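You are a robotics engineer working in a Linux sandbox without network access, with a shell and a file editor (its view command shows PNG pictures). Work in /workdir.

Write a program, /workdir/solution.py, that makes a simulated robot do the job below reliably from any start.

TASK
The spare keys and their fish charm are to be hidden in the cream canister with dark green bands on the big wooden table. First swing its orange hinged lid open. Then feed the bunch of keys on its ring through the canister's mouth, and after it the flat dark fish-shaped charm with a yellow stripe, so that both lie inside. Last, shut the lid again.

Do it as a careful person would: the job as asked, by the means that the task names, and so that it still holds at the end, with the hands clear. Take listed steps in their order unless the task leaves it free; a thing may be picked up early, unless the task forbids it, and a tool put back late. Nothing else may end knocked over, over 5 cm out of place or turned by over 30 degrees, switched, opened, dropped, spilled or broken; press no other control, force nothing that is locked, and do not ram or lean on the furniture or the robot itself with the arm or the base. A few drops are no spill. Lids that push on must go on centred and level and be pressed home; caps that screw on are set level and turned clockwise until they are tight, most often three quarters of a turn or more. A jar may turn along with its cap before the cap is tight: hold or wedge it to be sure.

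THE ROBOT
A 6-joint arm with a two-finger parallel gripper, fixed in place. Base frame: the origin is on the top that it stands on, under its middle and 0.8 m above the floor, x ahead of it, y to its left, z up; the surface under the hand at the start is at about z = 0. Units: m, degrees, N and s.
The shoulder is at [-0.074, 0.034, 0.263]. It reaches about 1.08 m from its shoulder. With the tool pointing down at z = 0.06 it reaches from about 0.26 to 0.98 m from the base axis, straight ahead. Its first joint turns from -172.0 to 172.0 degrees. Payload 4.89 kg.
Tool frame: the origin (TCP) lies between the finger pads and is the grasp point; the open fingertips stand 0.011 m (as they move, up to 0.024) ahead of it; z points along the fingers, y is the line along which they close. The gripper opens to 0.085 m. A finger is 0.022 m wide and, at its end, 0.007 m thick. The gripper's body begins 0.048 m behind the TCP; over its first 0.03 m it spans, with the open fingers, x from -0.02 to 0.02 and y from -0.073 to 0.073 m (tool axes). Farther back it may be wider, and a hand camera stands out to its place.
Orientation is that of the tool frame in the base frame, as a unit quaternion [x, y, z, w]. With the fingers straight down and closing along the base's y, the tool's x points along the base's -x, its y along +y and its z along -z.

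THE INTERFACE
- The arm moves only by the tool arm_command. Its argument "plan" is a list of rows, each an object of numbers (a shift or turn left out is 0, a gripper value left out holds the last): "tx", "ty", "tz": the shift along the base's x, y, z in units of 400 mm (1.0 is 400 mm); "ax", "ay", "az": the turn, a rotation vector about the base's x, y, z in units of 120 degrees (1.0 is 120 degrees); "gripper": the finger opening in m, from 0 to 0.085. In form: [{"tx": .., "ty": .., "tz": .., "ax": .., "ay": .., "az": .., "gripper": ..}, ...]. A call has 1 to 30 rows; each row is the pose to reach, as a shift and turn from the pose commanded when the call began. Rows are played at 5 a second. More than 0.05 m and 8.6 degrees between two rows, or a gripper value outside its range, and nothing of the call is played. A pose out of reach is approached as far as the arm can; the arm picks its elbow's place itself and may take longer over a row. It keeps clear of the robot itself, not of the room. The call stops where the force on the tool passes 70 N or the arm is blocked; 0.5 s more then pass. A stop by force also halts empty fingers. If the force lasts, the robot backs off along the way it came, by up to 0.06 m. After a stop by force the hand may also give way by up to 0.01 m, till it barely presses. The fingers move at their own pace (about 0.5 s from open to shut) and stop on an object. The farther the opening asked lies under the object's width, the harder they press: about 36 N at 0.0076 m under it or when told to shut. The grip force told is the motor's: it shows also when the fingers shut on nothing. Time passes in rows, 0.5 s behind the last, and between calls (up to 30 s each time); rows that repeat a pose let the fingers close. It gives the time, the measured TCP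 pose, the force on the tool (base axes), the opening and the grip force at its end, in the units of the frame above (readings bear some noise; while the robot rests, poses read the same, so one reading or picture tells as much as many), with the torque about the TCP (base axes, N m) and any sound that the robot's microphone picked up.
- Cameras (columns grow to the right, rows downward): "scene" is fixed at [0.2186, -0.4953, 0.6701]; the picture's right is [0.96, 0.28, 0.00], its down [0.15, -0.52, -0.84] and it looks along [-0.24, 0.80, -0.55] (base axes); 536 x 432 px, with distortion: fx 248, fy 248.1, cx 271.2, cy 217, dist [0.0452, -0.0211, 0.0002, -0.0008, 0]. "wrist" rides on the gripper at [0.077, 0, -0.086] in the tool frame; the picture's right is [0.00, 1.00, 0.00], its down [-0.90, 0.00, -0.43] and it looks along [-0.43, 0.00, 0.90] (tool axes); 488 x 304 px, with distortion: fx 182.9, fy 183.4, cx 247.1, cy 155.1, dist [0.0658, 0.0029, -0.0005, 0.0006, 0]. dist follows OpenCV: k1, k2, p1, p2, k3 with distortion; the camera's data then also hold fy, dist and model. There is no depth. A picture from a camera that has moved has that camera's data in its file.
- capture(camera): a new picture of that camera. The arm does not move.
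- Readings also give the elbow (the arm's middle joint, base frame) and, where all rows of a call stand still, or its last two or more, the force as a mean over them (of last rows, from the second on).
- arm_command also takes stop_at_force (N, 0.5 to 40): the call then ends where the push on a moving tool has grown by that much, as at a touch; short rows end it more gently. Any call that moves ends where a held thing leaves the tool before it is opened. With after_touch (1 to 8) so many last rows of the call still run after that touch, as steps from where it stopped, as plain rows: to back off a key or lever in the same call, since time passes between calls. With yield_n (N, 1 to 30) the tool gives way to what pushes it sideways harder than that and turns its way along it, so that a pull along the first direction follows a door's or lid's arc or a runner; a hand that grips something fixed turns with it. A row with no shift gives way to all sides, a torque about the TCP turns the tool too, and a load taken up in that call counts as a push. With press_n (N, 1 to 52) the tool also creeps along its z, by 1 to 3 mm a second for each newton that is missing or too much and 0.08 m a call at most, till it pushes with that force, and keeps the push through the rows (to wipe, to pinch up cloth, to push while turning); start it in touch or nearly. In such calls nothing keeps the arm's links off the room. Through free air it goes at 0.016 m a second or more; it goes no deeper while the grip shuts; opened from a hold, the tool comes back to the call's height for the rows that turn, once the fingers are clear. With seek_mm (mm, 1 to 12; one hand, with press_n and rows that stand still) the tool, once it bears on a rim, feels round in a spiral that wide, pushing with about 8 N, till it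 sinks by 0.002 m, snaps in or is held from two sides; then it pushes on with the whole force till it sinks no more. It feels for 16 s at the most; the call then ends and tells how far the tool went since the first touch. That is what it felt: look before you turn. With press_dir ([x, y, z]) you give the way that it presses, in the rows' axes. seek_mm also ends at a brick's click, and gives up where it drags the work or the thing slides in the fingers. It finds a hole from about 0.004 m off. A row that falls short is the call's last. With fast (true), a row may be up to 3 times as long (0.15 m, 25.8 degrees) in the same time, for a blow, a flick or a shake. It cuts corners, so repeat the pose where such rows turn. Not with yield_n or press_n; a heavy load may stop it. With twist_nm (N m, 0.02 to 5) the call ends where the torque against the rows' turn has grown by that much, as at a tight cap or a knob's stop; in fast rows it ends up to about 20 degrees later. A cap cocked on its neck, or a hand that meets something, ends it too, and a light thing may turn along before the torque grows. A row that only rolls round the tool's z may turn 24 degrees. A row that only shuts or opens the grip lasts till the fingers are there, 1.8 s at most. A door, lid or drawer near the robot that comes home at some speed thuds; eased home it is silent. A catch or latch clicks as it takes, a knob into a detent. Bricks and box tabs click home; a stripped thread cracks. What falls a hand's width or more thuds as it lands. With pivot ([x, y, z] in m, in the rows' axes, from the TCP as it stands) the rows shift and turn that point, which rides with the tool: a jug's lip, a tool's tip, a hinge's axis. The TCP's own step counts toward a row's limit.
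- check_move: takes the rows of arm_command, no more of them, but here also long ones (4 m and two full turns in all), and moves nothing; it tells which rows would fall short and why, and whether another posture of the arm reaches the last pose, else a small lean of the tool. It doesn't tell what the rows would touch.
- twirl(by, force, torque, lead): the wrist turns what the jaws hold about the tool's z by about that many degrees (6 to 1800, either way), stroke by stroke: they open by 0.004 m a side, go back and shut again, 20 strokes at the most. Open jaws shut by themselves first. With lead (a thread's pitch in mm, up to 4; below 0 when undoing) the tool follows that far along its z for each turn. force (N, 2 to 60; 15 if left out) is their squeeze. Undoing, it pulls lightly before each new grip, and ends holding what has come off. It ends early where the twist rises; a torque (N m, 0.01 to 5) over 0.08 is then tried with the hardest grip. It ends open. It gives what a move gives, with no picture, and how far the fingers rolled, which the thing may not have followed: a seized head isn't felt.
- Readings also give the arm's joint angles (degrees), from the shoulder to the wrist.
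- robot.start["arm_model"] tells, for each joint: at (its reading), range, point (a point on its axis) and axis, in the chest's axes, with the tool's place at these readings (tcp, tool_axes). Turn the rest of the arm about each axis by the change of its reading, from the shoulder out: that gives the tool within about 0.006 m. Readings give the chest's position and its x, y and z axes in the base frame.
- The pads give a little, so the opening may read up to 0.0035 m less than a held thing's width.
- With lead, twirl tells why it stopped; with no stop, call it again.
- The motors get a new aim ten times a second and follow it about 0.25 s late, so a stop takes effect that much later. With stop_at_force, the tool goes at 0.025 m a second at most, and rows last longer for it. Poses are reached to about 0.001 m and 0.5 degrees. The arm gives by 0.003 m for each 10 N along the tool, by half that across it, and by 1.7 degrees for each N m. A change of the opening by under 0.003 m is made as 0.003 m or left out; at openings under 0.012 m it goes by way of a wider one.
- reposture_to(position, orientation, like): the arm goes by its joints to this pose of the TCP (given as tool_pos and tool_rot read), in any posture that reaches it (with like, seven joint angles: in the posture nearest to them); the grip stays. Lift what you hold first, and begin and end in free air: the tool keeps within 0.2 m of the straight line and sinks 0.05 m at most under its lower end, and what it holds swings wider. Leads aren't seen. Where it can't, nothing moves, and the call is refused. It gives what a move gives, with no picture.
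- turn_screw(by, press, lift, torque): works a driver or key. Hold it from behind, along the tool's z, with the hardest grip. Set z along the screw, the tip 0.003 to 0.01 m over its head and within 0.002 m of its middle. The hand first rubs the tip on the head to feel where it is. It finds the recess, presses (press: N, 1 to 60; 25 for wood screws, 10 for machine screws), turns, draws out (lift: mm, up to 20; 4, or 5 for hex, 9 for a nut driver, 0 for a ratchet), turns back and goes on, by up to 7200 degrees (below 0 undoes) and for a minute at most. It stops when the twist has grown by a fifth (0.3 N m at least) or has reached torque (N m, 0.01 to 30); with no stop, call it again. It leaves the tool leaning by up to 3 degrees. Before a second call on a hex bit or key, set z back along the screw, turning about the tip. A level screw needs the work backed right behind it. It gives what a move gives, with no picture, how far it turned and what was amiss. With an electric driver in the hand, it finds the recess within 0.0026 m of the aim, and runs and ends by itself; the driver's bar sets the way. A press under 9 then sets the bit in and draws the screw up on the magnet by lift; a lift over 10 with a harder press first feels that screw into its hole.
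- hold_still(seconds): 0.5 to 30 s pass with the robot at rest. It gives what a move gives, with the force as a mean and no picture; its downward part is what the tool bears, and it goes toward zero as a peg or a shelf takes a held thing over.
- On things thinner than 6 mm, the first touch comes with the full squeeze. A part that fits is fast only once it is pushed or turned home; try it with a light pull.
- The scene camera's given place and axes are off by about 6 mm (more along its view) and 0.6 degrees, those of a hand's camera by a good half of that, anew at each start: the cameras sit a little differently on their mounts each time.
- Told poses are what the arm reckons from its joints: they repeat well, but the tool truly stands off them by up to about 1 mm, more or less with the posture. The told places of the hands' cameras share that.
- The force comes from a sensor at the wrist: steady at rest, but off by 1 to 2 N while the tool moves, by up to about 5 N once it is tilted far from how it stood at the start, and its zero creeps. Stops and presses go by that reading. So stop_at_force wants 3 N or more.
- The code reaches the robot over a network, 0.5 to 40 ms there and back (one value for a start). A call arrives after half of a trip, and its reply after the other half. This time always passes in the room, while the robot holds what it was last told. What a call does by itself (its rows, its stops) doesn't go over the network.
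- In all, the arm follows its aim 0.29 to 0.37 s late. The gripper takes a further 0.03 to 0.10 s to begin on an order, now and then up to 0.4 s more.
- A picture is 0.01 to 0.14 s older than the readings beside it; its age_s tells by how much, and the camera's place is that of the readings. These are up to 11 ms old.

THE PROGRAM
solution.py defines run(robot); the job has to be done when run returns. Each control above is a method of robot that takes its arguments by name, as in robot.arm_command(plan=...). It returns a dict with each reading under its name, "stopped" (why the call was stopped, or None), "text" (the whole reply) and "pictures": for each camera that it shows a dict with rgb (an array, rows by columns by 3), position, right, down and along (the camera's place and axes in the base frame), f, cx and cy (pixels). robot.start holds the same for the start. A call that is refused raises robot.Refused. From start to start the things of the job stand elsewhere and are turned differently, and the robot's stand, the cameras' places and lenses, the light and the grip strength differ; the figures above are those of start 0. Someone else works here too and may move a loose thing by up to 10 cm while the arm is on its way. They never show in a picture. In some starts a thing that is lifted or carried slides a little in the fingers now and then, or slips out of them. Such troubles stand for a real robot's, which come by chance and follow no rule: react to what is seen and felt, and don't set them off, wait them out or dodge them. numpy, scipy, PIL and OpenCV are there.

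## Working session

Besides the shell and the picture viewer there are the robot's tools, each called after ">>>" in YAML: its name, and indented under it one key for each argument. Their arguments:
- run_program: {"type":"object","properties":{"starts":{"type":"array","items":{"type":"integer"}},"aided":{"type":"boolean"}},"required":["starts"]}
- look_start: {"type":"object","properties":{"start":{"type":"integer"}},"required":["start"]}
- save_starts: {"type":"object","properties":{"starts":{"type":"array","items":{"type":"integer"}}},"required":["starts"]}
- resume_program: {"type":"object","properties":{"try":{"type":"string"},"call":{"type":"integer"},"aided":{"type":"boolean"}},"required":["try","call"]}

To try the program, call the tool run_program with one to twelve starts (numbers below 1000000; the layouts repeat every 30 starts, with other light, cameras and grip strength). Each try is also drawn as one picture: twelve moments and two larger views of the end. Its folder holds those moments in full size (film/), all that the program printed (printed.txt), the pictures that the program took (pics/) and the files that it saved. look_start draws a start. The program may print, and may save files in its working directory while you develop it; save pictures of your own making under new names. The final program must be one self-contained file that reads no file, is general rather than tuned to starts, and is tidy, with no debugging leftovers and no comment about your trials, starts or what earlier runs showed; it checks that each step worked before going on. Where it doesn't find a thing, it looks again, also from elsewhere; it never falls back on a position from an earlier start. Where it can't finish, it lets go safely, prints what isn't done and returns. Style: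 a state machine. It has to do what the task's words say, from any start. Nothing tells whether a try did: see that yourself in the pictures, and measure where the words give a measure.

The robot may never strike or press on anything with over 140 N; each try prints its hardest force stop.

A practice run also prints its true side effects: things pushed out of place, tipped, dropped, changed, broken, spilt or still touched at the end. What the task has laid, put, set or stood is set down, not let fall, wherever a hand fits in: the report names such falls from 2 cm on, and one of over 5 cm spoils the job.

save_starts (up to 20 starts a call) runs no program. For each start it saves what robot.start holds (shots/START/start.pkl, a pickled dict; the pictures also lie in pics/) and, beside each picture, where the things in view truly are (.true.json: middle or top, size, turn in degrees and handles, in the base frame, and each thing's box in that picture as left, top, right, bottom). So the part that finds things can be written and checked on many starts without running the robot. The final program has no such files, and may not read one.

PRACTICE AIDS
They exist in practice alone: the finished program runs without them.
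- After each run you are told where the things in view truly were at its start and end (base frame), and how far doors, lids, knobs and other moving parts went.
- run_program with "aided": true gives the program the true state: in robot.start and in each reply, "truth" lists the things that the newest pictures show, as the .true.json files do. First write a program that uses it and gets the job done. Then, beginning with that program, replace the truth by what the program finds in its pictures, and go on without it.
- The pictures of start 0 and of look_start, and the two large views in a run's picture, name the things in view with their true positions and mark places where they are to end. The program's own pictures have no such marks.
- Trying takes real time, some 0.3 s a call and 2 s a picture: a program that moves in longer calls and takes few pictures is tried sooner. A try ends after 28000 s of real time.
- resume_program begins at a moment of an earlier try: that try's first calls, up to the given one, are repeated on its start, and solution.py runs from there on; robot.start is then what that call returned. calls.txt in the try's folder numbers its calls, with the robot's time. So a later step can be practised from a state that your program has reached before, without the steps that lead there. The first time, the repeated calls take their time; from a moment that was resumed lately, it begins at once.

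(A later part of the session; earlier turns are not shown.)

```bash
cd /workdir; cat src/00_head.py src/10_models.py src/15_things.py src/20_kin.py
```

```text
"""Hide the keys and their fish charm in the tea canister.

A state machine (class Job) finds the canister, swings its lid open, feeds the keys and then the
fish through the mouth and shuts the lid. Things are found by laying models of their shapes over
the pictures; every motion is checked against a model of the arm and the canister before it is made.
Lengths are in metres and angles in radians, in the robot's base frame, unless said otherwise.
"""
import itertools
from collections import Counter
from contextlib import contextmanager, suppress
from dataclasses import dataclass, replace
from enum import Enum, auto
from functools import lru_cache

import cv2
import numpy as np
from scipy.spatial.transform import Rotation

DEG = np.pi / 180
UP = np.array([0.0, 0.0, 1.0])


class Setback(Exception):
    """A step did not work; the state machine decides how to go on."""


# ------------------------------------------------------------------------------------ geometry

def unit(v):
    return v / np.linalg.norm(v, axis=-1, keepdims=True)


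def heading(angle):
    """Level unit vectors at these angles from the x axis."""
    return np.stack([np.cos(angle), np.sin(angle), np.zeros_like(angle)], -1)


def turn(axis, angle):
    return Rotation.from_rotvec(unit(np.asarray(axis, float)) * angle).as_matrix()


def wrap(angle):
    return (angle + np.pi) % (2 * np.pi) - np.pi


def frame(position, rotation=np.eye(3)):
    pose = np.eye(4)
    pose[:3, :3], pose[:3, 3] = rotation, position
    return pose


def shifted(pose, shift):
    return frame(pose[:3, 3] + shift, pose[:3, :3])


def apply(poses, points):
    """Points (n, 3) given in one frame or a stack of frames, in the frames' parent."""
    return points @ np.swapaxes(poses[..., :3, :3], -1, -2) + poses[..., None, :3, 3]


def pointing_down(yaw, tilt=0.0, lean=0.0):
    """Tool axes with x along `yaw`, then tilted about the tool's y and leant about its x."""
    level = np.column_stack([heading(yaw), heading(yaw - np.pi / 2), -UP])
    return level @ turn([0, 1, 0], tilt) @ turn([1, 0, 0], lean)


def slant(poses):
    """The angle between the tool's z and straight down."""
    return np.arccos(np.clip(-poses[..., 2, 2], -1, 1))


def line(start, end, step, spin=8 * DEG):
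    """Poses on the straight way from `start` (left out) to `end`."""
    shift = end[:3, 3] - start[:3, 3]
    twist = Rotation.from_matrix(end[:3, :3] @ start[:3, :3].T).as_rotvec()
    count = int(max(1, np.ceil(np.linalg.norm(shift) / step), np.ceil(np.linalg.norm(twist) / spin)))
    return np.array([frame(start[:3, 3] + part * shift,
                           Rotation.from_rotvec(part * twist).as_matrix() @ start[:3, :3])
                     for part in np.arange(1, count + 1) / count])


def circle(radius, z=0.0, count=48):
    return radius * heading(np.arange(count) * 2 * np.pi / count) + z * UP


def box_distance(*spans):
    """Signed distance to a box, given (coordinate, low, high) for each of its axes."""
    out = [np.maximum(low - value, value - high) for value, low, high in spans]
    return np.sqrt(sum(np.maximum(o, 0) ** 2 for o in out)) + np.minimum(np.maximum.reduce(out), 0)


# -------------------------------------------------------------------------------- the canister

BODY_RADIUS, MOUTH_RADIUS, RIM_HEIGHT, FLOOR_HEIGHT = 0.050, 0.047, 0.130, 0.004
HINGE_BACK, HINGE_HEIGHT = 0.054, 0.131
LID_RADIUS, LID_THICKNESS = 0.0515, 0.006
LID_TOP = HINGE_HEIGHT + LID_THICKNESS
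TAB_END, TAB_WIDTH = 0.118, 0.020           # the tab's end is measured from the hinge
WIDE_OPEN, OPEN_ENOUGH = 105 * DEG, 97 * DEG


@dataclass(frozen=True)
class Canister:
    x: float
    y: float
    yaw: float = 0.0        # from the middle towards the shut lid's tab
    angle: float = 0.0      # how far the lid is open

    @property
    def foot(self):
        return np.array([self.x, self.y, 0.0])

    @property
    def height(self):
        return LID_TOP + TAB_END * np.sin(self.angle)

    def lid_frame(self, angle=None):
        """At the hinge, with x along the lid to its tab and z out of the lid's top."""
        angle = self.angle if angle is None else angle
        return frame(self.foot - HINGE_BACK * heading(self.yaw) + HINGE_HEIGHT * UP,
                     turn(UP, self.yaw) @ turn([0, -1, 0], angle))

    def body_distance(self, points):
        radius = np.hypot(points[..., 0] - self.x, points[..., 1] - self.y)
        return box_distance((radius, MOUTH_RADIUS, BODY_RADIUS), (points[..., 2], -1, RIM_HEIGHT))

    def lid_distance(self, points, angle=None):
        angle = self.angle if angle is None else angle
        shut = self.lid_frame(0.0)
        ahead, across, high = np.moveaxis((points - shut[:3, 3]) @ shut[:3, :3], -1, 0)
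        along = ahead * np.cos(angle) + high * np.sin(angle)
        above = (high * np.cos(angle) - ahead * np.sin(angle), 0, LID_THICKNESS)
        disc = box_distance((np.hypot(along - HINGE_BACK, across), -1, LID_RADIUS), above)
        tab = box_distance((along, HINGE_BACK, TAB_END), (across, -TAB_WIDTH / 2, TAB_WIDTH / 2), above)
        return np.minimum(disc, tab)

    def distance(self, points):
        return np.minimum(self.body_distance(points), self.lid_distance(points))


# ------------------------------------------------------------------------------------ the hand

WIDE, FINGER_HALF_WIDTH, FINGER_END = 0.085, 0.011, 0.007
CAMERA_AT = np.array([0.077, 0.0, -0.086])


def tip_length(opening):
    """How far the fingertips stand ahead of the TCP."""
    return np.interp(opening, [0, 0.02, 0.035, 0.045, 0.055, 0.07, WIDE],
                     [0.0243, 0.0241, 0.0231, 0.022, 0.0203, 0.0163, 0.011])


def tip_corners(opening):
    outer = opening / 2 + FINGER_END
    return np.array([(x, y, tip_length(opening))
                     for x in (-FINGER_HALF_WIDTH, FINGER_HALF_WIDTH) for y in (-outer, outer)])


def section(z, x0, x1, y0, y1):
    return np.array([(x0, y0, z), (x1, y0, z), (x1, y1, z), (x0, y1, z)])


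def finger_sections(opening):
    """Cross-sections of each finger and its links in the tool frame, from the tip backwards."""
    tip, gap = tip_length(opening), opening / 2
    knuckle, joint = 0.064 + gap / 4.5, -0.0635 - 0.28 * opening
    finger = np.array([section(tip, -0.011, 0.011, gap, gap + FINGER_END),
                       section(tip - 0.010, -0.011, 0.011, gap, gap + 0.012),
                       section(tip - 0.038, -0.012, 0.012, gap, gap + 0.016),
                       section(tip - 0.043, -0.014, 0.014, gap - 0.002, min(gap + 0.034, knuckle)),
                       section(tip - 0.060, -0.020, 0.020, gap - 0.008, min(gap + 0.046, knuckle)),
                       section(joint + 0.007, -0.020, 0.020, 0.0, knuckle),
                       section(joint - 0.008, -0.016, 0.016, 0.0, knuckle - 0.003),
                       section(-0.097, -0.016, 0.016, 0.0, 0.040)])
    return [finger, finger * [1, -1, 1]]


def skin(sections, spacing=0.008):
    """Points on the surface that joins these cross-sections."""
    points = []
    for near, far in zip(sections[:-1], sections[1:]):
        for part in np.linspace(0, 1, 2 + int(np.abs(far - near).max() / spacing)):
            ring = near + part * (far - near)
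            for a, b in zip(ring, np.roll(ring, -1, 0)):
                points.append(np.linspace(a, b, 1 + int(np.linalg.norm(b - a) / spacing), endpoint=False))
    return np.concatenate(points)


HAND_BODY = np.concatenate(     # the gripper's body, the box on its back and the camera
    [circle(0.039, z, 20) for z in np.arange(-0.080, -0.19, -0.012)]
    + [skin([section(z, -0.057, -0.038, -0.020, 0.020) for z in (-0.082, -0.130)], 0.012),
       skin([section(z, 0.040, 0.102, -0.017, 0.017) for z in (-0.080, -0.128)], 0.012)])


@lru_cache(maxsize=None)
def hand_points(opening):
    return np.concatenate([skin(finger) for finger in finger_sections(opening)] + [HAND_BODY])


# ------------------------------------------------------------------------ the keys and the fish

WOOD, STEEL, BRASS, BLACK = (200, 150, 92), (180, 172, 150), (225, 195, 130), (70, 68, 60)
BLUE, YELLOW, WHITE = (105, 120, 175), (195, 180, 45), (240, 240, 225)
BLUE_TINT, YELLOW_TINT = 2, 3


@dataclass(frozen=True)
class Grip:
    """A place to pinch a thing, in its own frame; `yaw` is the direction of the tool's x."""
    x: float
    y: float
    yaw: float
    width: float
    opening: float
    cost: float


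@dataclass(frozen=True, eq=False)
class Shape:
    """A flat thing. Each of its two faces is a list of (colour, corners in mm), from the bottom up."""
    name: str
    height: float
    edge: float             # how high it is where it is pinched
    faces: tuple
    mark: int               # the tint that tells it from other things
    grips: tuple

    @property
    def outline(self):
        corners = np.concatenate([part for _, part in self.faces[0]]).astype(np.float32)
        hull = cv2.convexHull(corners)[:, 0] / 1000
        return np.column_stack([hull, np.zeros(len(hull))])


def both_ways(x, y, yaw, width, opening, cost, blind_cost=0.0):
    return (Grip(x, y, yaw * DEG, width, opening, cost),
            Grip(x, y, (yaw + 180) * DEG, width, opening, cost + blind_cost))


def disc(x, y, radius):
    return circle(radius, count=16)[:, :2] + (x, y)


def symmetric(half):
    return np.array(half + [(x, -y) for x, y in half[::-1]], float)


def fan_of_keys(*heads):
    """Three keys on a ring, with heads of these colours."""
    parts = [(STEEL, disc(-21, -1, 13)), (WOOD, disc(-21, -1, 12))]
    for angle, head, blade in zip((-32, 0, 32), heads, (STEEL, BRASS, STEEL)):
        swung = turn(UP, angle * DEG)[:2, :2].T
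        parts.append((blade, symmetric([(27, 4.2), (54, 4), (56, 1.5)]) @ swung + (-21, 0)))
        parts.append((head, symmetric([(5, 8), (8, 11), (25, 11), (28, 6)]) @ swung + (-21, 0)))
    return parts


KEYS = Shape("bunch of keys", 0.007, 0.002,
             (fan_of_keys(BLUE, STEEL, BLACK), fan_of_keys(BLACK, STEEL, BLUE)), BLUE_TINT,
             both_ways(0.032, 0.0, 180, 0.0088, 0.017, 0.0, 1.5)
             + both_ways(0.0205, 0.026, 212, 0.0088, 0.018, 0.6, 1.5)
             + both_ways(-0.030, -0.001, 0, 0.0256, 0.035, 1.5, 1.5))

FISH_BODY = (BLACK, symmetric([(-35, 3), (-28, 13), (-16, 18), (-3, 19.5), (9, 17), (18, 9.5), (35, 11)]))
FISH_FACE = [FISH_BODY, (YELLOW, symmetric([(-14, 16), (-2, 16)])), (WHITE, disc(-26.5, 4.5, 3.7))]
FISH = Shape("fish", 0.006, 0.005, (FISH_FACE, [FISH_BODY]), YELLOW_TINT,
             both_ways(-0.005, 0.0, 0, 0.039, 0.052, 0.0)
             + both_ways(0.029, 0.0, 180, 0.020, 0.034, 0.9, 0.7)
             + both_ways(0.0005, 0.0, 90, 0.069, 0.081, 3.0)
             + sum((both_ways(-0.005, 0.0, skew, 0.039, 0.052 + (skew / 400) ** 2, (skew / 20) ** 2)
                    for skew in np.outer((-1, 1), (8, 12, 18, 24, 32, 40, 44, 48)).flat), ()))


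@dataclass(frozen=True)
class Lying:
    """A thing as it lies on the table."""
    shape: Shape
    x: float
    y: float
    yaw: float
    face: int = 0

    @property
    def pose(self):
        return frame([self.x, self.y, self.shape.height / 2], turn(UP, self.yaw))


# -------------------------------------------------------------------------- the arm's postures

SWING, REACH, HEIGHT, PITCH, LEAN, ROLL = range(6)


class Linkage:
    """Kinematics of the arm, elbow up.

    A posture is (first joint, reach and height of the wrist in the arm's plane, outward pitch and
    sideways lean of the tool, last joint). Straight lines between postures stay within reach.
    """

    def __init__(self, start):
        model = start["arm_model"]
        chest = np.array(start["chest position"])
        hub, shoulder, _, elbow, wrist, knee, _ = np.array(model["point"]) + chest
        side, tool_z = np.array(model["axis"][1]), np.array(model["tool_axes"][2])
        to_tcp = np.array(model["tcp"]) + chest - knee

        def in_plane(v):
            return np.linalg.norm(v - (v @ side) * side)

        self.hub = hub
        self.upper_arm, self.forearm = in_plane(elbow - shoulder), in_plane(wrist - elbow)
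        self.upper_side, self.fore_side, self.tool_side = [(p - hub) @ side for p in (shoulder, elbow, knee)]
        self.tool_length = to_tcp @ tool_z
        self.wrist_length = np.linalg.norm(to_tcp - self.tool_length * tool_z)
        self.swing_limit, self.roll_limit = [(model["range"][j][1] - 4) * DEG for j in (0, 6)]

    def _axes(self, postures):
        out, side = heading(postures[..., SWING]), heading(postures[..., SWING] + np.pi / 2)
        pitch, lean = postures[..., PITCH, None], postures[..., LEAN, None]
        link = out * np.cos(pitch) + UP * np.sin(pitch)
        tool_z = (out * np.sin(pitch) - UP * np.cos(pitch)) * np.cos(lean) + side * np.sin(lean)
        wrist = self.hub + postures[..., REACH, None] * out + postures[..., HEIGHT, None] * UP
        return out, side, link, tool_z, wrist

    def poses(self, postures):
        _, side, link, tool_z, wrist = self._axes(postures)
        roll = postures[..., ROLL, None]
        tool_x = -link * np.cos(roll) - np.cross(tool_z, link) * np.sin(roll)
        tcp = wrist + self.tool_side * side + self.wrist_length * link + self.tool_length * tool_z
        poses = np.zeros(postures.shape[:-1] + (4, 4))
        poses[..., :3, :] = np.stack([tool_x, np.cross(tool_z, tool_x), tool_z, tcp], -1)
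        poses[..., 3, 3] = 1
        return poses

    def postures(self, poses):
        tool_x, tool_z = poses[..., :3, 0], poses[..., :3, 2]
        neck = poses[..., :3, 3] - self.tool_length * tool_z - self.hub
        radius = np.maximum(np.hypot(neck[..., 0], neck[..., 1]), self.tool_side)
        swing = np.arctan2(neck[..., 1], neck[..., 0]) - np.arcsin(self.tool_side / radius)
        out, side = heading(swing), heading(swing + np.pi / 2)
        link = unit(np.cross(tool_z, side))
        wrist = neck - self.wrist_length * link
        return np.stack([swing, (wrist * out).sum(-1), wrist[..., 2],
                         np.arctan2(link[..., 2], (link * out).sum(-1)),
                         np.arcsin(np.clip((tool_z * side).sum(-1), -1, 1)),
                         np.arctan2((np.cross(tool_x, link) * tool_z).sum(-1), -(tool_x * link).sum(-1))], -1)

    def allows(self, postures, spare=0.006):
        span = np.hypot(postures[..., REACH], postures[..., HEIGHT])
        return ((span < self.upper_arm + self.forearm - spare) & (postures[..., REACH] > 0.135 + spare)
                & (np.abs(postures[..., SWING]) < self.swing_limit)
                & (np.abs(postures[..., ROLL]) < self.roll_limit - 6 * spare)
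                & (np.abs(postures[..., LEAN]) < 65 * DEG)
                & (postures[..., PITCH] > -60 * DEG) & (postures[..., PITCH] < 80 * DEG))

    def balls(self, postures):
        """Middles (..., n, 3) and radii (n) of balls that cover the arm from its elbow to the flange."""
        out, side, link, tool_z, wrist = self._axes(postures)
        span = np.hypot(postures[..., REACH], postures[..., HEIGHT])
        bend = (self.upper_arm ** 2 + span ** 2 - self.forearm ** 2) / (2 * self.upper_arm * span)
        rise = (np.arctan2(postures[..., HEIGHT], postures[..., REACH]) + np.arccos(np.clip(bend, -1, 1)))[..., None]
        elbow = self.hub + self.upper_arm * (out * np.cos(rise) + UP * np.sin(rise))
        knee = wrist + self.tool_side * side
        neck = knee + self.wrist_length * link
        rods = [(elbow + self.fore_side * side, elbow + self.upper_side * side, 4, 0.07),
                (elbow + self.fore_side * side, wrist + self.fore_side * side, 12, 0.064),
                (wrist - 0.015 * side, knee, 6, 0.056),
                (knee - 0.02 * link, neck, 5, 0.054),
                (neck - 0.02 * tool_z, neck + 0.06 * tool_z, 4, 0.046)]
        middles = np.concatenate([np.linspace(a, b, count, axis=-2) for a, b, count, _ in rods], -2)
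        return middles, np.concatenate([np.full(count, radius) for _, _, count, radius in rods])
```

```bash
cd /workdir; cat src/30_plan.py src/60_arm.py
```

```text
# ------------------------------------------------------------------------------------ planning

CLUTTER_HEIGHT = 0.15       # the hand travels above whatever else stands near the job
MAST_AT, MAST_RADIUS = (-0.097, -0.160), 0.025      # the pole on the robot's own stand
MARGIN = 0.010              # room kept between the robot and the canister
HOVER = 0.05                # how far above a grasp the hand stops to look
TAB_OPENING = 0.04
PUSH_RADIUS = 0.088         # where the fingertips push the lid, from its hinge
PAD_END = np.array(list(itertools.product(np.linspace(-1, 1, 12) * FINGER_HALF_WIDTH, [0], np.linspace(-0.012, 0, 7))))


@dataclass(frozen=True, eq=False)
class Grasp:
    grip: Grip
    tilt: float
    pose: np.ndarray
    cost: float


class Planner:
    """Chooses tool poses that the arm reaches without meeting the canister, the mast or the fixed camera."""

    def __init__(self, start):
        self.linkage = Linkage(start)
        self.scene_camera = np.array(start["pictures"]["scene"]["position"])

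    def room(self, postures, can, opening, held=None, lid_angles=None, free_tips=0.0):
        """Least distance to an obstacle in each posture; the front `free_tips` may touch the lid."""
        poses = self.linkage.poses(postures)
        middles, radii = self.linkage.balls(postures)
        room = (np.minimum(np.linalg.norm(middles - self.scene_camera, axis=-1) - 0.05,
                           np.linalg.norm(middles[..., :2] - MAST_AT, axis=-1) - MAST_RADIUS) - radii).min(-1)
        if can is None:
            return room
        local = hand_points(round(opening, 3))
        local = local if held is None else np.concatenate([local, held])
        points = apply(poses, local)
        angles = None if lid_angles is None else lid_angles[:, None]
        behind_tips = local[:, 2] <= tip_length(opening) - free_tips if free_tips else slice(None)
        return np.minimum.reduce([
            room, can.body_distance(points).min(-1), can.lid_distance(points[:, behind_tips], angles).min(-1),
            (np.minimum(can.body_distance(middles), can.lid_distance(middles, angles)) - radii).min(-1)])

    def room_along(self, poses, can, opening, **options):
        """Least room on the way through these poses; negative if the arm cannot follow it."""
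        postures = self.linkage.postures(poses)
        if not self.linkage.allows(postures).all() or np.abs(np.diff(postures[:, ROLL])).max(initial=0) > np.pi:
            return -1.0
        return self.room(postures, can, opening, **options).min()

    def lowest(self, postures, held=None):
        local = hand_points(WIDE)[::5]
        local = np.concatenate([local, tip_corners(0.0)] + ([] if held is None else [held]))
        return apply(self.linkage.poses(postures), local)[..., 2].min(-1)

    def raised(self, posture, floor, held):
        """The posture straight above this one with the hand over `floor`, pitched out if need be."""
        pose = self.linkage.poses(posture)
        for pitch in np.arange(0, 50, 4) * DEG:
            axes = turn(heading(posture[SWING] - np.pi / 2), pitch) @ pose[:3, :3]
            lifted = self.linkage.postures(frame(pose[:3, 3], axes))
            lifted[ROLL] = posture[ROLL]
            lifted[HEIGHT] += max(0.0, floor - self.lowest(lifted, held))
            if self.linkage.allows(lifted, spare=0.002):
                return lifted
        return None

    def between(self, stops, step):
        """Postures along the straight legs through these stops, close enough for one row each."""
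        path = [stops[0]]
        for a, b in zip(stops[:-1], stops[1:]):
            tcp = self.linkage.poses(np.linspace(a, b, 25))[:, :3, 3]
            length = 24 * np.linalg.norm(np.diff(tcp, axis=0), axis=1).max()
            change = np.abs(b - a)
            spin = np.hypot(change[SWING], change[PITCH]) + change[LEAN] + change[ROLL]
            count = int(np.ceil(max(length / step, spin / min(8 * DEG, step / 0.17))))
            path.extend(np.linspace(a, b, count + 1)[1:])

    def ways(self, first, last, held):
        """Lists of stops between two postures, each with the room that it should keep; the plainest first."""
        start, goal = self.linkage.poses(np.array([first, last]))[:, :2, 3]
        for need in (2 * MARGIN, MARGIN / 2):
            if np.linalg.norm(goal - start) < 0.04 and np.abs(last - first)[PITCH:].max() < 30 * DEG:
                yield [first, last], need
            for floor in np.arange(CLUTTER_HEIGHT, 0.32, 0.03):
                yield [first, self.raised(first, floor, held), self.raised(last, floor, held), last], need
        dice = np.random.default_rng(0)
        for _ in range(150):
            floor = dice.uniform(0.2, 0.3)
            leave, arrive = [end + dice.normal(size=6) * [0.06, 0.03, 0, 0.15, 0.15, 0] * dice.integers(2)
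                             + [0, 0, 0.02, 0, 0, 0] for end in (first, last)]
            yield [first, leave, self.raised(leave, floor, held), self.raised(arrive, floor, held), arrive, last], need

    def route(self, start, goal, can, opening, held=None, step=0.04):
        """Postures from `start` to `goal`: up over the clutter and the canister, across and down."""
        ends = self.linkage.postures(np.array([start, goal]))
        leaving, arriving = self.room(ends, can, opening, held) - 0.002
        bottom = self.lowest(ends, held).min() - 0.01

        def is_free(leg, least):
            samples = self.between(leg, 0.012)
            return (self.linkage.allows(samples, spare=0.0).all() and self.lowest(samples, held).min() > bottom
                    and all(self.room(samples[k::3], can, opening, held).min(initial=1) > least for k in range(3)))

        if self.linkage.allows(ends[1], spare=0.002) and arriving > 0:
            for stops, need in self.ways(*ends, held):
                half = len(stops) // 2 - 1
                limits = [leaving] * half + [need if half else min(leaving, arriving)] + [arriving] * half
                if (all(stop is not None for stop in stops)
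                        and all(is_free(stops[k:k + 2], min(need, limit)) for k, limit in enumerate(limits))):
                    return self.between(stops, step)
        raise Setback("there is no free way to the next place")

    def could_meet(self, postures, can, opening, held):
        """In which postures the robot would be in the canister's way if someone were to shift it."""
        if can is None:
            return np.zeros(len(postures), bool)
        return (self.room(postures, can, opening, held) < 0.1) & (self.lowest(postures, held) < can.height + 0.01)

    def grasp(self, thing, can, grip, tilt, least_room=MARGIN / 2):
        """This pinch with the fingertips on the table, or None if there is no room for it."""
        axes = pointing_down(thing.yaw + grip.yaw, tilt)
        pad = (PAD_END + [0, 0, tip_length(grip.width)]) @ axes.T
        bottom = pad[:, 2].min()
        tcp = apply(thing.pose, np.array([[grip.x, grip.y, 0]]))[0] - pad[pad[:, 2] < bottom + thing.shape.edge].mean(0)
        pose = frame([tcp[0], tcp[1], -bottom], axes)
        if apply(pose, HAND_BODY)[:, 2].min() < MARGIN:
            return None
        room = self.room_along(line(shifted(pose, HOVER * UP), shifted(pose, -0.001 * UP), 0.018), can, grip.opening)
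        if room < least_room:
            return None
        posture = self.linkage.postures(pose)
        tight = max(0.0, 1 - room / (2.5 * MARGIN))
        stretched = not self.linkage.allows(posture, spare=0.02)
        hanging = (thing.pose[:3, 3] - pose[:3, 3]) @ axes[:, 2] - tip_length(grip.width)
        return Grasp(grip, tilt, pose, grip.cost + (tilt / (25 * DEG)) ** 2 + 8 * tight ** 2 + 0.5 * stretched
                     + 60 * max(0.0, -hanging - 0.004) + 0.05 * abs(posture[ROLL]))

    def best_grasp(self, thing, can, misses):
        """The easiest way to pinch a lying thing, or None; grips that have missed count for less."""
        choices = [(grip.cost + 0.4 * misses[grip] + (tilt / 25) ** 2, grip, tilt)
                   for grip, tilt in itertools.product(thing.shape.grips, range(-60, 61, 3))]
        best, least = None, np.inf
        for bound, grip, tilt in sorted(choices, key=lambda choice: choice[0]):
            if bound > least:
                break
            grasp = self.grasp(thing, can, grip, tilt * DEG)
            if grasp and grasp.cost + 0.4 * misses[grip] < least:
                best, least = grasp, grasp.cost + 0.4 * misses[grip]
        return best

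    def view(self, spot, height, can, now, points=None, roll=None, held=None):
        """A tool pose that puts the camera about `height` over `spot`, with `points` in its sight."""
        roll = self.linkage.postures(now)[ROLL] if roll is None else roll
        inward = unit((self.linkage.hub - spot) * [1, 1, 0])
        poses, costs = [], []
        for back, lower in itertools.product((0, 0.05, 0.1, 0.17, 0.25), (0, 0.04)):
            eye = spot + (height - lower) * UP + back * inward
            aim = turn(np.cross(inward, UP), -np.arctan2(back, height - lower))
            for yaw, tilt in itertools.product(np.arange(0, 360, 15), (0, 7, 14, 21)):
                axes = aim @ pointing_down(yaw * DEG, tilt * DEG)
                poses.append(frame(eye - axes @ CAMERA_AT, axes))
                costs.append(12 * back + 15 * lower + abs(tilt - 11) / 25)
        poses = np.array(poses)
        postures = self.linkage.postures(poses)
        costs = np.array(costs) + 0.4 * np.abs(postures[:, ROLL] - roll)
        points = spot[None] if points is None else points
        costs += 12 * (1 - np.array([in_sight(pose, points, can) for pose in poses]))
        for k in np.argsort(costs):
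            if (self.linkage.allows(postures[k]) and self.lowest(postures[k], held) > min(height - 0.13, CLUTTER_HEIGHT)
                    and all(self.room(postures[[k]], can, opening, held)[0] > 2 * MARGIN for opening in (0.0, WIDE))):
                return poses[k]
        raise Setback("no place to look from")

    def lookout(self, bearing):
        """A high pose near the robot's own base, looking outward along `bearing`."""
        postures = np.array([[bearing - 11 * DEG, reach, 0.325, 14 * DEG, 0, 0] for reach in np.arange(0.29, 0.5, 0.02)])
        return self.linkage.poses(postures[np.argmax(self.room(postures, None, WIDE) > 2.5 * MARGIN)])

    def lid_lift(self, can, end):
        """The poses that pinch the lid's tab by its sides and swing it to `end`: (way in, swing, way out)."""
        angles = np.linspace(can.angle, end, 21)
        choices = itertools.product(range(-30, 31, 10), (0, 4, -4, 8, -8, 16, -16, 24, -24), (1, -1))
        for offset, lean, side in sorted(choices, key=lambda c: (c[0] / 20) ** 2 + (c[1] / 3) ** 2 - 0.35 * c[2]):
            pitch = max(angles.mean() + offset * DEG, 0.0)
            axes = pointing_down(np.pi * (side > 0), side * pitch, lean * DEG)
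            depth = 0.007 * np.cos(2 * min(pitch, 45 * DEG)) + 0.01 * abs(np.sin(lean * DEG))
            on_tab = np.array([HINGE_BACK + LID_RADIUS + 0.003, 0, LID_THICKNESS / 2 - depth])
            on_tip = [side * FINGER_HALF_WIDTH * min(2 - pitch / (45 * DEG), 1), 0, tip_length(TAB_WIDTH)]
            hold = frame(on_tab - axes @ on_tip, axes)
            clear = shifted(hold, -0.045 * axes[:, 2])
            swing = np.array([can.lid_frame(angle) @ hold for angle in angles])
            before, after = can.lid_frame() @ clear, can.lid_frame(end) @ clear
            if self.room_along(np.concatenate([[before], swing, [after]]), can, TAB_OPENING, free_tips=0.04,
                               lid_angles=np.r_[can.angle, angles, end]) > 0.001:
                return before, swing, after
        raise Setback("the lid's tab is out of reach")

    def lid_push(self, can, end):
        """Poses that take the shut fingertips along the lid's arc and so push it to `end`."""
        side = np.sign(can.angle - end)
        angles = np.linspace(can.angle + side * (24 if side < 0 else 17) * DEG, end, 30)
        lids = [can.lid_frame(angle) for angle in angles]
        lid_angles = np.minimum(angles, can.angle) if side > 0 else np.maximum(angles, can.angle)
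        across = np.cross(UP, unit((can.foot - self.linkage.hub) * [1, 1, 0]))
        best = None
        for skew, outward, trail in itertools.product((0, 180, 15, 165, -15, -165), (0, 8, 16, 24, 32), (0, 12)):
            axes = (turn(across, -outward * DEG) @ turn(lids[0][:3, 1], -side * trail * DEG)
                    @ pointing_down(can.yaw + skew * DEG))
            corners = tip_corners(0.0) @ axes.T
            middle = corners.mean(0)
            poses = []
            for lid in lids:
                gap = ((middle - corners) @ (side * lid[:3, 2])).max()
                touch = [PUSH_RADIUS, 0, LID_THICKNESS + gap if side > 0 else -gap]
                poses.append(frame(apply(lid, np.array([touch]))[0] - middle, axes))
            path = np.array([shifted(poses[0], 0.05 * UP)] + poses)
            room = self.room_along(path, can, 0.0, free_tips=0.055, lid_angles=np.r_[can.angle, lid_angles])
            cost = (outward / 16) ** 2 + abs(np.sin(skew * DEG)) + 0.2 * (trail == 0) + 0.3 * (skew > 90)
            if room > 0.002 and (best is None or cost < best[0]):
                best = cost, path
        if best is None:
            raise Setback("the lid is out of reach")
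        return best[1]

    def feeding(self, can, held, opening, like=None):
        """Poses (over the mouth, as deep as the hand fits) that take the held points into the canister."""
        across = np.cross(UP, unit((can.foot - self.linkage.hub) * [1, 1, 0]))
        choices = [] if like is None else [(-2.0, like[:3, :3])]
        choices += [(0.0, turn(across, -outward * DEG) @ pointing_down(can.yaw + skew * DEG, tilt * DEG))
                    for skew, tilt, outward in itertools.product(range(-120, 121, 20), range(-40, 41, 10), (0, 10))]
        entering = np.concatenate([held, tip_corners(opening), tip_corners(opening) - [0, 0, 0.012]])
        options = []
        for cost, axes in choices:
            middle, radius = cv2.minEnclosingCircle((entering @ axes.T)[:, :2].astype(np.float32) * 1000)
            over = frame([can.x - middle[0] / 1000, can.y - middle[1] / 1000,
                          RIM_HEIGHT + 0.035 - (entering @ axes[2]).min()], axes)
            posture = self.linkage.postures(over)
            if radius / 1000 < MOUTH_RADIUS - 0.002 and self.linkage.allows(posture):
                options.append((cost + 0.15 * radius + 2 * slant(over) + 0.1 * abs(posture[ROLL]), over))
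        best = None
        depths = np.arange(0, 0.1, 0.004)
        for cost, over in sorted(options, key=lambda option: option[0]):
            if best is not None and cost + 30 * 0.085 > best[0]:
                break
            postures = self.linkage.postures(np.array([shifted(over, -depth * UP) for depth in depths]))
            room = self.room(postures, can, opening)
            fits = np.argmin(np.r_[(room > 0.004) & self.linkage.allows(postures), False])
            deep = shifted(over, -depths[max(fits - 1, 0)] * UP)
            height = apply(deep, held)[:, 2].mean()
            cost += 30 * height + 2 * max(0.0, 1 - room[0] / 0.025)
            if height < RIM_HEIGHT - 0.015 and (best is None or cost < best[0]):
                best = cost, over, deep
        if best is None:
            raise Setback("the hand does not fit over the mouth")
        return best[1:]


def in_sight(pose, points, can):
    """The share of the points that the hand's camera sees, clear of the fingers and the canister."""
    eye = apply(pose, CAMERA_AT[None])[0]
    x, y, z = ((points - eye) @ pose[:3, :3]).T
    depth, down = -0.43 * x + 0.903 * z, -0.903 * x - 0.43 * z
    seen = (np.abs(y) < 1.1 * depth) & (down > -0.72 * depth) & (down < 0.11 * depth)
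    if can is not None and points[:, 2].max() < RIM_HEIGHT / 2:
        rays = np.linspace(points, eye, 30)
        seen &= can.distance(rays[2:]).min(0) > 0.006
    return seen.mean()


# ------------------------------------------------------------------------------------- the arm

SHIFT_UNIT, TURN_UNIT, ROWS_PER_CALL = 0.4, 120 * DEG, 20
TOUCH_FORCE, WARY_FORCE = 4.0, 7.0
HELD_BACK = 0.0035          # a miss of this size, with no force on the tool, means that a link touches something


class Arm:
    """The robot's controls in terms of tool poses."""

    def __init__(self, robot):
        self.robot = robot
        self.note(robot.start)
        self.aim = self.pose

    def note(self, reply):
        self.pose = frame(reply["tool_pos"], Rotation.from_quat(reply["tool_rot"]).as_matrix())
        self.opening = reply["opening"]
        return reply

    def row(self, pose):
        shift = (pose[:3, 3] - self.aim[:3, 3]) / SHIFT_UNIT
        twist = Rotation.from_matrix(pose[:3, :3] @ self.aim[:3, :3].T).as_rotvec() / TURN_UNIT
        return dict(zip(("tx", "ty", "tz", "ax", "ay", "az"), map(float, (*shift, *twist))))

    def command(self, poses, fingers, **options):
        """One call through the poses; tells why it was stopped, if it was."""
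        try:
            reply = self.robot.arm_command(plan=[{**self.row(pose), **fingers} for pose in poses], **options)
        except self.robot.Refused as refusal:
            raise Setback(f"a move was refused: {refusal}") from None
        self.note(reply)
        self.aim = self.pose if reply["stopped"] else poses[-1]
        return reply["stopped"]

    def follow(self, poses, opening=None, touch=None):
        """Go through the poses. With `touch` (N), stop at a touch and tell whether there was one."""
        fingers = {} if opening is None else {"gripper": float(opening)}
        options = {} if touch is None else {"stop_at_force": touch}
        for part in np.array_split(poses, -(-len(poses) // ROWS_PER_CALL)):
            way_back = [*part[-2::-1], self.aim]
            stopped = self.command(part, fingers, **options)
            if stopped and touch:
                return True
            if stopped:
                raise Setback(f"a move was stopped: {stopped}")
            if np.linalg.norm(self.pose[:3, 3] - self.aim[:3, 3]) > HELD_BACK:
                self.command(way_back, {})
                self.aim = self.pose
                raise Setback("something holds the arm back")
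        return False

    def go(self, goal, step=0.02, **options):
        return self.follow(line(self.aim, goal, step), **options)

    def retrace(self, poses):
        """Go back a little along poses that the tool has been following."""
        here = np.abs(poses - self.pose).max((1, 2)).argmin()
        for pose in poses[max(here - 2, 0):max(here, 1)][::-1]:
            self.go(pose)

    def rise(self, height):
        self.go(shifted(self.aim, height * UP))

    def set_fingers(self, opening):
        self.command([self.aim] * 2, {"gripper": float(opening)})

    def photograph(self):
        reply = self.robot.capture(camera="wrist")
        return Picture(reply["pictures"]["wrist"], self.pose, self.opening)
```

```bash
cd /workdir; cat src/40_picture.py src/45_cansight.py src/50_sight.py
```

```text
# ------------------------------------------------------------------------------------ pictures

ORANGE, CREAM = range(2)


def ramp(value, start, end):
    return np.clip((value - start) / (end - start), 0, 1)


def paints(rgb):
    """How much each pixel looks like the lid's orange and like the body's cream."""
    red, green, blue = np.moveaxis(rgb + 1, -1, 0)
    hue, saturation = (green - blue) / np.maximum(red - blue, 1), 1 - blue / red
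    orange = ramp(np.abs(hue - 0.33), 0.19, 0.08) * ramp(saturation, 0.5, 0.68) * ramp(red, 30, 60)
    cream = ramp(saturation, 0.5, 0.38) * ramp(green / red, 0.72, 0.82) * ramp(green, 40, 80)
    return np.dstack([orange, cream]).astype(np.float32)


class Picture:
    """A camera's picture with its place; `tool` and `opening` are given for the hand's camera."""

    def __init__(self, shot, tool=None, opening=WIDE):
        self.shot, self.tool = shot, tool
        self.axes = np.array([shot["right"], shot["down"], shot["along"]], float)
        self.eye, self.mount_error = np.array(shot["position"], float), np.zeros(3)
        self.rgb = np.asarray(shot["rgb"], np.float32)
        self.paints = paints(cv2.GaussianBlur(self.rgb, (0, 0), 0.6))
        self.clear = np.ones(self.rgb.shape[:2], np.uint8)
        if tool is not None:
            for finger in finger_sections(opening):
                for near, far in zip(finger[:4], finger[1:5]):
                    self.hide(apply(tool, np.concatenate([near, far])))
            self.clear[int(self.project(apply(tool, np.array([[0.02, 0.0, -0.04]])))[0, 1]):] = 0
            self.clear = cv2.erode(self.clear, np.ones((13, 13), np.uint8))

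    def hide(self, points):
        """Leave out the part of the picture that a convex body with these corners covers."""
        cv2.fillConvexPoly(self.clear, cv2.convexHull(self.project(points).round().astype(np.int32)), 0)

    def correct(self, mount_error):
        """Allow for how far the hand's camera sits from its told place (tool axes)."""
        self.eye = np.array(self.shot["position"]) + self.tool[:3, :3] @ mount_error
        self.mount_error = mount_error.copy()
        return self

    def project(self, points):
        """Pixel positions; points behind the camera or far off its axis land outside the picture."""
        x, y, depth = np.moveaxis((points - self.eye) @ self.axes.T, -1, 0)
        depth = np.maximum(depth, 1e-6)
        x, y = x / depth, y / depth
        k1, k2, p1, p2, k3 = self.shot["dist"]
        square = x * x + y * y
        far_off = np.maximum(1, np.sqrt(square) / 2)
        x, y, square = x / far_off, y / far_off, square / far_off ** 2
        gain = 1 + square * (k1 + square * (k2 + square * k3))
        column = self.shot["cx"] + self.shot["f"] * (x * gain + 2 * p1 * x * y + p2 * (square + 2 * x * x))
        row = self.shot["cy"] + self.shot["fy"] * (y * gain + 2 * p2 * x * y + p1 * (square + 2 * y * y))
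        return np.stack([column, row], -1).astype(np.float32)

    def sample(self, points, image=None):
        """The picture's values at a two-dimensional array of points, and which of them it shows."""
        pixels = self.project(points)
        values = cv2.remap(self.rgb if image is None else image, pixels, None, cv2.INTER_LINEAR,
                           borderMode=cv2.BORDER_REPLICATE)
        return values, cv2.remap(self.clear, pixels, None, cv2.INTER_NEAREST) > 0


def level_grid(middle, radius, spacing, yaw=0.0):
    """A square of points round `middle`; columns run along `yaw` and rows to the left of it."""
    steps = np.arange(-round(radius / spacing), round(radius / spacing) + 1) * spacing
    return middle + steps[None, :, None] * heading(yaw) + steps[:, None, None] * heading(yaw + np.pi / 2)


# ------------------------------------------------------------------------- seeing the canister

def lid_outline():
    """Points round the lid and its tab, and the outward directions there, in the lid's frame."""
    around = heading(np.linspace(15, 345, 44) * DEG)
    points, normals = [[HINGE_BACK, 0, 0] + LID_RADIUS * around], [around]
    for side in (-1, 1):
        points.append([(x, side * TAB_WIDTH / 2, 0) for x in TAB_END - np.linspace(0.002, 0.011, 5)])
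        normals.append([(0, side, 0)] * 5)
    points.append([(TAB_END, y, 0) for y in np.linspace(-0.008, 0.008, 6)])
    normals.append([(1, 0, 0)] * 6)
    return np.concatenate(points), np.concatenate(normals)


LID_POINTS, LID_NORMALS = lid_outline()


def outline(can, eye):
    """The canister's outline as seen from `eye`: points, outward directions, and the paint inside."""
    lid = can.lid_frame()
    eye_at_lid = (eye - lid[:3, 3]) @ lid[:3, :3]
    edge_shows = ((eye_at_lid - LID_POINTS) * LID_NORMALS).sum(-1) > 0
    lid_points = apply(lid, LID_POINTS + np.outer(edge_shows != (eye_at_lid[2] > 0), LID_THICKNESS * UP))
    lid_normals = LID_NORMALS @ lid[:3, :3].T

    around = circle(1.0, count=48)
    offset = (eye - can.foot) * [1, 1, 0]
    wall_shows = around @ offset > BODY_RADIUS
    points = can.foot + BODY_RADIUS * around + np.outer(~wall_shows, RIM_HEIGHT * UP)
    normals, tangents = around, np.cross(UP, around)
    if np.linalg.norm(offset) > 1.3 * BODY_RADIUS:
        grazing = np.arccos(BODY_RADIUS / np.linalg.norm(offset))
        sides = heading(np.arctan2(offset[1], offset[0]) + np.repeat([-grazing, grazing], 12))
        heights = np.outer(np.tile(np.linspace(0.01, 0.12, 12), 2), UP)
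        points = np.concatenate([points, can.foot + BODY_RADIUS * sides + heights])
        normals, tangents = np.concatenate([normals, sides]), np.concatenate([tangents, np.tile(UP, (24, 1))])
    at_lid = (points - lid[:3, 3]) @ lid[:3, :3]
    part = at_lid[:, 2] / (at_lid[:, 2] - eye_at_lid[2])
    crossing = at_lid + part[:, None] * (eye_at_lid - at_lid)
    free = (part < -0.02) | (part > 1) | (np.hypot(crossing[:, 0] - HINGE_BACK, crossing[:, 1]) > LID_RADIUS + 0.002)

    points, normals = np.concatenate([lid_points, points[free]]), np.concatenate([lid_normals, normals[free]])
    across = unit(np.cross(np.concatenate([np.cross(lid[:3, 2], lid_normals), tangents[free]]), eye - points))
    outward = across * np.sign((across * normals).sum(-1, keepdims=True))
    return points, outward, np.where(np.arange(len(points)) < len(lid_points), ORANGE, CREAM)


def paint_match(picture, can, gap, shifts=np.zeros((1, 3))):
    """For each shift of the canister and each paint: at how many points of its outline the paint
    shows `gap` inside and not `gap` outside, and how many points are in the picture."""
    points, outward, paint = outline(can, picture.eye)
    points = points + shifts[:, None]
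    inner, inner_shown = picture.sample(points - gap * outward, picture.paints)
    outer, outer_shown = picture.sample(points + gap * outward, picture.paints)
    counted = (inner_shown & outer_shown)[..., None] * np.eye(2)[paint]
    return (counted * (inner - outer)).sum(1), counted.sum(1)


def search(picture, can, radius, gap):
    """(score, canister) for the best shift of `can` within `radius`."""
    shifts = level_grid(np.zeros(3), radius, gap).reshape(-1, 3)
    matched, count = paint_match(picture, can, gap, shifts)
    scores = matched.sum(-1) / (count.sum(-1) + 30)
    x, y, _ = can.foot + shifts[scores.argmax()]
    return scores.max(), replace(can, x=x, y=y)


def spot_canister(picture):
    """Look all over the arm's reach for an orange disc on top of a cream body; None if there is none."""
    spots = level_grid(np.zeros(3), 1.12, 0.008)
    score = np.zeros(spots.shape[:2])
    for point, outward in zip(circle(LID_RADIUS, LID_TOP, 8), circle(0.009, count=8)):
        inner, shown = picture.sample(spots + point - outward, picture.paints)
        score += shown * (inner - picture.sample(spots + point + outward, picture.paints)[0])[..., ORANGE]
    reach = np.linalg.norm(spots, axis=-1)
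    peaks = (score == cv2.dilate(score, np.ones((7, 7)))) & (reach > 0.3) & (reach < 1.12)
    best = 0.1, None
    for x, y, _ in spots[peaks][np.argsort(-score[peaks])[:40]]:
        can = search(picture, Canister(x, y), 0.018, 0.0045)[1]
        matched, count = paint_match(picture, can, 0.0045)
        likeness = np.maximum(matched[0] / (count[0] + 8), 0).prod()
        if likeness > best[0]:
            best = likeness, can
    return best[1]


def edges(picture, can, reach):
    """Where the picture's colour edges lie, within `reach` pixels of the canister's outline.

    Gives how each outline point moves outward with (x, y, yaw, lid angle, the camera's place on the
    hand), how far outward its edge lies, both in pixels, and how clear that edge is.
    """
    points, outward, paint = outline(can, picture.eye)
    pixel = np.linalg.norm(points - picture.eye, axis=-1, keepdims=True) / picture.shot["f"]
    steps = np.arange(-reach - 2, reach + 2.1, 0.2)
    profiles = points[:, None] + (pixel * steps)[..., None] * outward[:, None]
    rgb, shown = picture.sample(profiles)
    painted = picture.sample(profiles, picture.paints)[0][np.arange(len(points)), :, paint]
    strength = np.linalg.norm(rgb[:, 15:-5] - rgb[:, 5:-15], axis=-1) * (0.35 + painted[:, :-20]) * (1.2 - painted[:, 20:])
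    offsets = steps[10:-10][(strength / (1 + (steps[10:-10] / reach) ** 2)).argmax(-1)]
    lid, of_lid = can.lid_frame(), (paint == ORANGE)[:, None]
    motions = [*np.eye(3)[:2], of_lid * np.cross(UP, points - can.foot),
               of_lid * np.cross(points - lid[:3, 3], lid[:3, 1]), *-picture.tool[:3, :3].T]
    slopes = np.column_stack([(motion * outward).sum(-1) for motion in motions]) / pixel
    keep = shown.all(-1)
    return slopes[keep], offsets[keep], ramp(strength.max(-1), 8, 50)[keep]


def snap(pictures, can, turns=(0, 0), mount_slack=0.0):
    """Fit the canister to the pictures' edges: (canister, the camera's mount error, whether it fits well).

    `turns` says by how many degrees its yaw and its lid's angle may well be off.
    """
    slack = np.r_[0.01, 0.01, np.multiply(turns, DEG), [mount_slack] * 3] + 1e-6
    start = np.r_[can.x, can.y, can.yaw, can.angle, pictures[0].mount_error]
    values = start.copy()
    for reach in (9, 6, 4, 3, 2, 2):
        found = [edges(picture.correct(values[4:]), Canister(*values[:4]), reach) for picture in pictures]
        slopes, offsets, clearness = map(np.concatenate, zip(*found))
        step = np.zeros(7)
        for scale in (reach, reach / 2, reach / 4):
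            weighted = slopes.T * clearness / (1 + ((offsets - slopes @ step) / scale) ** 2) ** 2
            step = np.linalg.solve(weighted @ slopes + np.diag(slack ** -2.0),
                                   weighted @ offsets + (start - values) / slack ** 2)
        values += step
    fitting = (clearness * (np.abs(offsets - slopes @ step) < 1)).sum()
    return Canister(*values[:3], max(values[3], 0.0)), values[4:], fitting > max(0.55 * len(offsets), 30)


def best_turn(pictures, can, name, choices, gap):
    """The canister with that choice for its yaw or its lid's angle which the paints bear out best."""
    return max((replace(can, **{name: choice}) for choice in choices),
               key=lambda trial: sum(paint_match(picture, trial, gap)[0].sum() for picture in pictures))


def measure_shut_canister(pictures, guess):
    """(canister, the camera's mount error) from two pictures taken with the hand turned about, or None."""
    first, second = [search(picture, guess, 0.11, 0.005)[1] for picture in pictures]
    can = replace(first, x=(first.x + second.x) / 2, y=(first.y + second.y) / 2)
    can = snap(pictures, can, mount_slack=0.004)[0]
    can = best_turn(pictures, can, "yaw", np.arange(-180, 180, 3) * DEG, 0.002)
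    can, mount_error, fits = snap(pictures, can, (5, 0), 0.004)
    return (can, mount_error) if fits and np.linalg.norm(mount_error[:2]) < 0.009 else None


def follow_canister(picture, can):
    """The canister, with its lid as it was, wherever this picture shows it nearby; else None."""
    seen, _, fits = snap([picture], search(picture, can, 0.11, 0.006)[1], (1, 1))
    return seen if fits else None


def canister_is_missing(picture, can):
    matched, count = paint_match(picture, can, 0.006)
    return count.sum() > 35 and matched.sum() < 0.2 * count.sum()


def survey_canister(picture, can):
    """The canister's place, turn and lid angle from a picture that shows all of it; else None."""
    angles = np.arange(0, 121, 2) * DEG
    seen = max((search(picture, replace(can, angle=angle), 0.13, 0.007) for angle in (can.angle, *angles[::9])),
               key=lambda item: item[0])[1]
    for gap in (0.005, 0.003):
        seen = best_turn([picture], seen, "angle", angles, gap)
        seen = best_turn([picture], seen, "yaw", seen.yaw + np.arange(-40, 41, 2) * DEG, gap)
        seen, _, fits = snap([picture], seen, (4, 4))
    return seen if fits else None


# ----------------------------------------------------------------- seeing the keys and the fish

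PATTERN_RADIUS = 0.042


def tints(rgb):
    """How grey, dark, blue and yellow each pixel is; the table's wood is none of these."""
    red, green, blue = np.moveaxis(rgb + 4, -1, 0)
    return np.dstack([ramp(blue / red, 0.55, 0.8), 0.7 * ramp(np.maximum(red, blue), 125, 85),
                      1.5 * ramp(blue / red, 1.05, 1.4) * ramp(green / red, 0.85, 1.0),
                      1.5 * ramp(green / red, 0.8, 0.88) * ramp(blue / green, 0.62, 0.48)]).astype(np.float32)


@lru_cache(maxsize=None)
def face_tints(shape, face):
    """The tints of a face on bare wood, at two pixels a millimetre."""
    half = round(2000 * PATTERN_RADIUS)
    rgb = np.full((2 * half + 1, 2 * half + 1, 3), WOOD, np.float32)
    for colour, corners in shape.faces[face]:
        cv2.fillPoly(rgb, [np.int32(16 * (2 * corners + half))], colour, shift=4)
    return tints(rgb)


def pattern(shape, face, yaw, spacing):
    """The tints of a turned face on a level grid of this spacing."""
    fine = cv2.GaussianBlur(face_tints(shape, face), (0, 0), 1200 * spacing)
    grid = level_grid(np.zeros(3), PATTERN_RADIUS, spacing, -yaw)[..., :2]
    return cv2.remap(fine, np.float32(2000 * (grid + PATTERN_RADIUS)), None, cv2.INTER_LINEAR)


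def top_view(picture, can, middle, radius, spacing):
    """The tints on a level grid round `middle`; blank where the fingers or the canister hide them."""
    grid = level_grid(middle, radius, spacing)
    rgb, shown = picture.sample(grid)
    for points in (can.foot + np.concatenate([circle(BODY_RADIUS, z, 16) for z in (0, RIM_HEIGHT)]),
                   apply(can.lid_frame(), LID_POINTS)):
        points = points[points[:, 2] < picture.eye[2] - 0.005]
        if len(points):
            beyond = picture.eye + (points - picture.eye) * (picture.eye[2] - middle[2]) / (picture.eye[2] - points[:, 2:])
            hidden = np.zeros(shown.shape, np.uint8)
            cv2.fillConvexPoly(hidden, cv2.convexHull(np.int32((beyond - grid[0, 0])[:, :2] / spacing)), 1)
            shown &= hidden == 0
    return grid, cv2.GaussianBlur(tints(rgb) * shown[..., None], (0, 0), 0.5)


def best_match(shape, view, faces, yaws, spacing):
    """(likeness, thing) for the place, face and turn that match a top view best."""
    grid, seen = view
    best = (0.0, None)
    for face, yaw in itertools.product(faces, yaws):
        wanted = pattern(shape, face, yaw, spacing)
        wanted -= wanted.mean((0, 1))
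        size = len(wanted)
        mean, square = [cv2.blur(image, (size, size))[size // 2:-(size // 2), size // 2:-(size // 2)] for image in (seen, seen ** 2)]
        spread = np.sqrt(np.maximum(square - mean ** 2, 0).sum(-1) + 0.01) * size
        likeness = cv2.matchTemplate(seen, wanted, cv2.TM_CCORR) / (spread * np.linalg.norm(wanted))
        _, top, _, (column, row) = cv2.minMaxLoc(likeness)
        if top > best[0]:
            x, y, _ = grid[row + size // 2, column + size // 2]
            best = top, Lying(shape, x, y, yaw, face)
    return best


def find(shape, picture, can, around, radius, faces, least):
    """The thing, if the picture shows it on the table near `around` with at least this likeness."""
    level = (shape.height - 0.002) * UP
    view = top_view(picture, can, around * [1, 1, 0] + level, radius + PATTERN_RADIUS, 0.003)
    likeness, thing = best_match(shape, view, faces, np.arange(0, 360, 15) * DEG, 0.003)
    for spacing, step in ((0.0015, 4), (0.0006, 1)):
        if likeness < 0.6 * least:
            return None
        view = top_view(picture, can, [thing.x, thing.y, 0] + level, PATTERN_RADIUS + 4 * spacing, spacing)
        likeness, thing = best_match(shape, view, [thing.face], thing.yaw + np.arange(-3, 4) * step * DEG, spacing)
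    if likeness < least:
        return None
    marked = mark_shift(thing, picture, np.eye(4), 0.015) is not None
    return thing if marked or likeness > 0.78 else None


def mark_shift(thing, picture, motion, radius):
    """How far the thing's coloured mark lies from where it would be after `motion`; None if it does not show."""
    wanted = pattern(thing.shape, thing.face, thing.yaw, 0.001)[..., thing.shape.mark]
    if not wanted.any():
        return None
    expected = np.average(level_grid(thing.pose[:3, 3], PATTERN_RADIUS, 0.001).reshape(-1, 3), 0, wanted.ravel())
    grid = level_grid(expected, radius, 0.001)
    rgb, shown = picture.sample(apply(motion, grid))
    seen = tints(rgb)[..., thing.shape.mark] * shown
    if seen.sum() < 0.15 * wanted.sum():
        return None
    return np.average(grid.reshape(-1, 3), 0, seen.ravel() ** 2) - expected


def canister_floor(picture, can):
    """The colours on the canister's floor, in its own frame, and where the floor shows."""
    grid = level_grid(can.foot + 0.008 * UP, 0.045, 0.0015, can.yaw)
    rgb, shown = picture.sample(grid)
    return rgb, shown & (np.linalg.norm(grid - can.foot, axis=-1) < 0.04)


def has_arrived(shape, floor, earlier_floor):
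    """Whether the floor shows the thing's mark, or at least details that it did not show before."""
    def details(rgb, shown):
        level = np.log(rgb[..., 1] + 10)
        return (cv2.GaussianBlur(level, (0, 0), 1) - cv2.GaussianBlur(level, (0, 0), 3)) * shown

    rgb, shown = floor
    brightened = rgb * 150 / np.percentile(rgb, 90)
    mark = (tints(brightened)[..., shape.mark] * shown).sum()
    now = details(*floor)
    before = np.zeros_like(now) if earlier_floor is None else details(*earlier_floor)
    change = np.sqrt(cv2.matchTemplate(np.pad(before, 3), now, cv2.TM_SQDIFF).min() / shown.sum())
    return mark > 50 or change > 0.085


def bare_table(picture, can, radius):
    """Spots round the canister where the picture shows nothing but wood within `radius`."""
    grid = level_grid(can.foot, 0.42, 0.003)
    rgb, shown = picture.sample(grid)
    red, green, blue = np.moveaxis(rgb + 1, -1, 0)
    wood = shown & (green / red > 0.62) & (green / red < 0.92) & (blue / green > 0.45) & (blue / green < 0.8)
    if not wood.any():
        return []
    level = np.log(green)
    wood &= green > 0.7 * np.median(green[wood])
    wood &= np.abs(cv2.GaussianBlur(level, (0, 0), 1.0) - cv2.GaussianBlur(level, (0, 0), 4)) < 0.08
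    wood &= np.linalg.norm(grid - picture.eye, axis=-1) < 0.45
    room = cv2.distanceTransform(np.pad(wood, 1).astype(np.uint8), cv2.DIST_L2, 3)[1:-1, 1:-1] * 0.003
    return grid[::7, ::7][room[::7, ::7] > radius]
```

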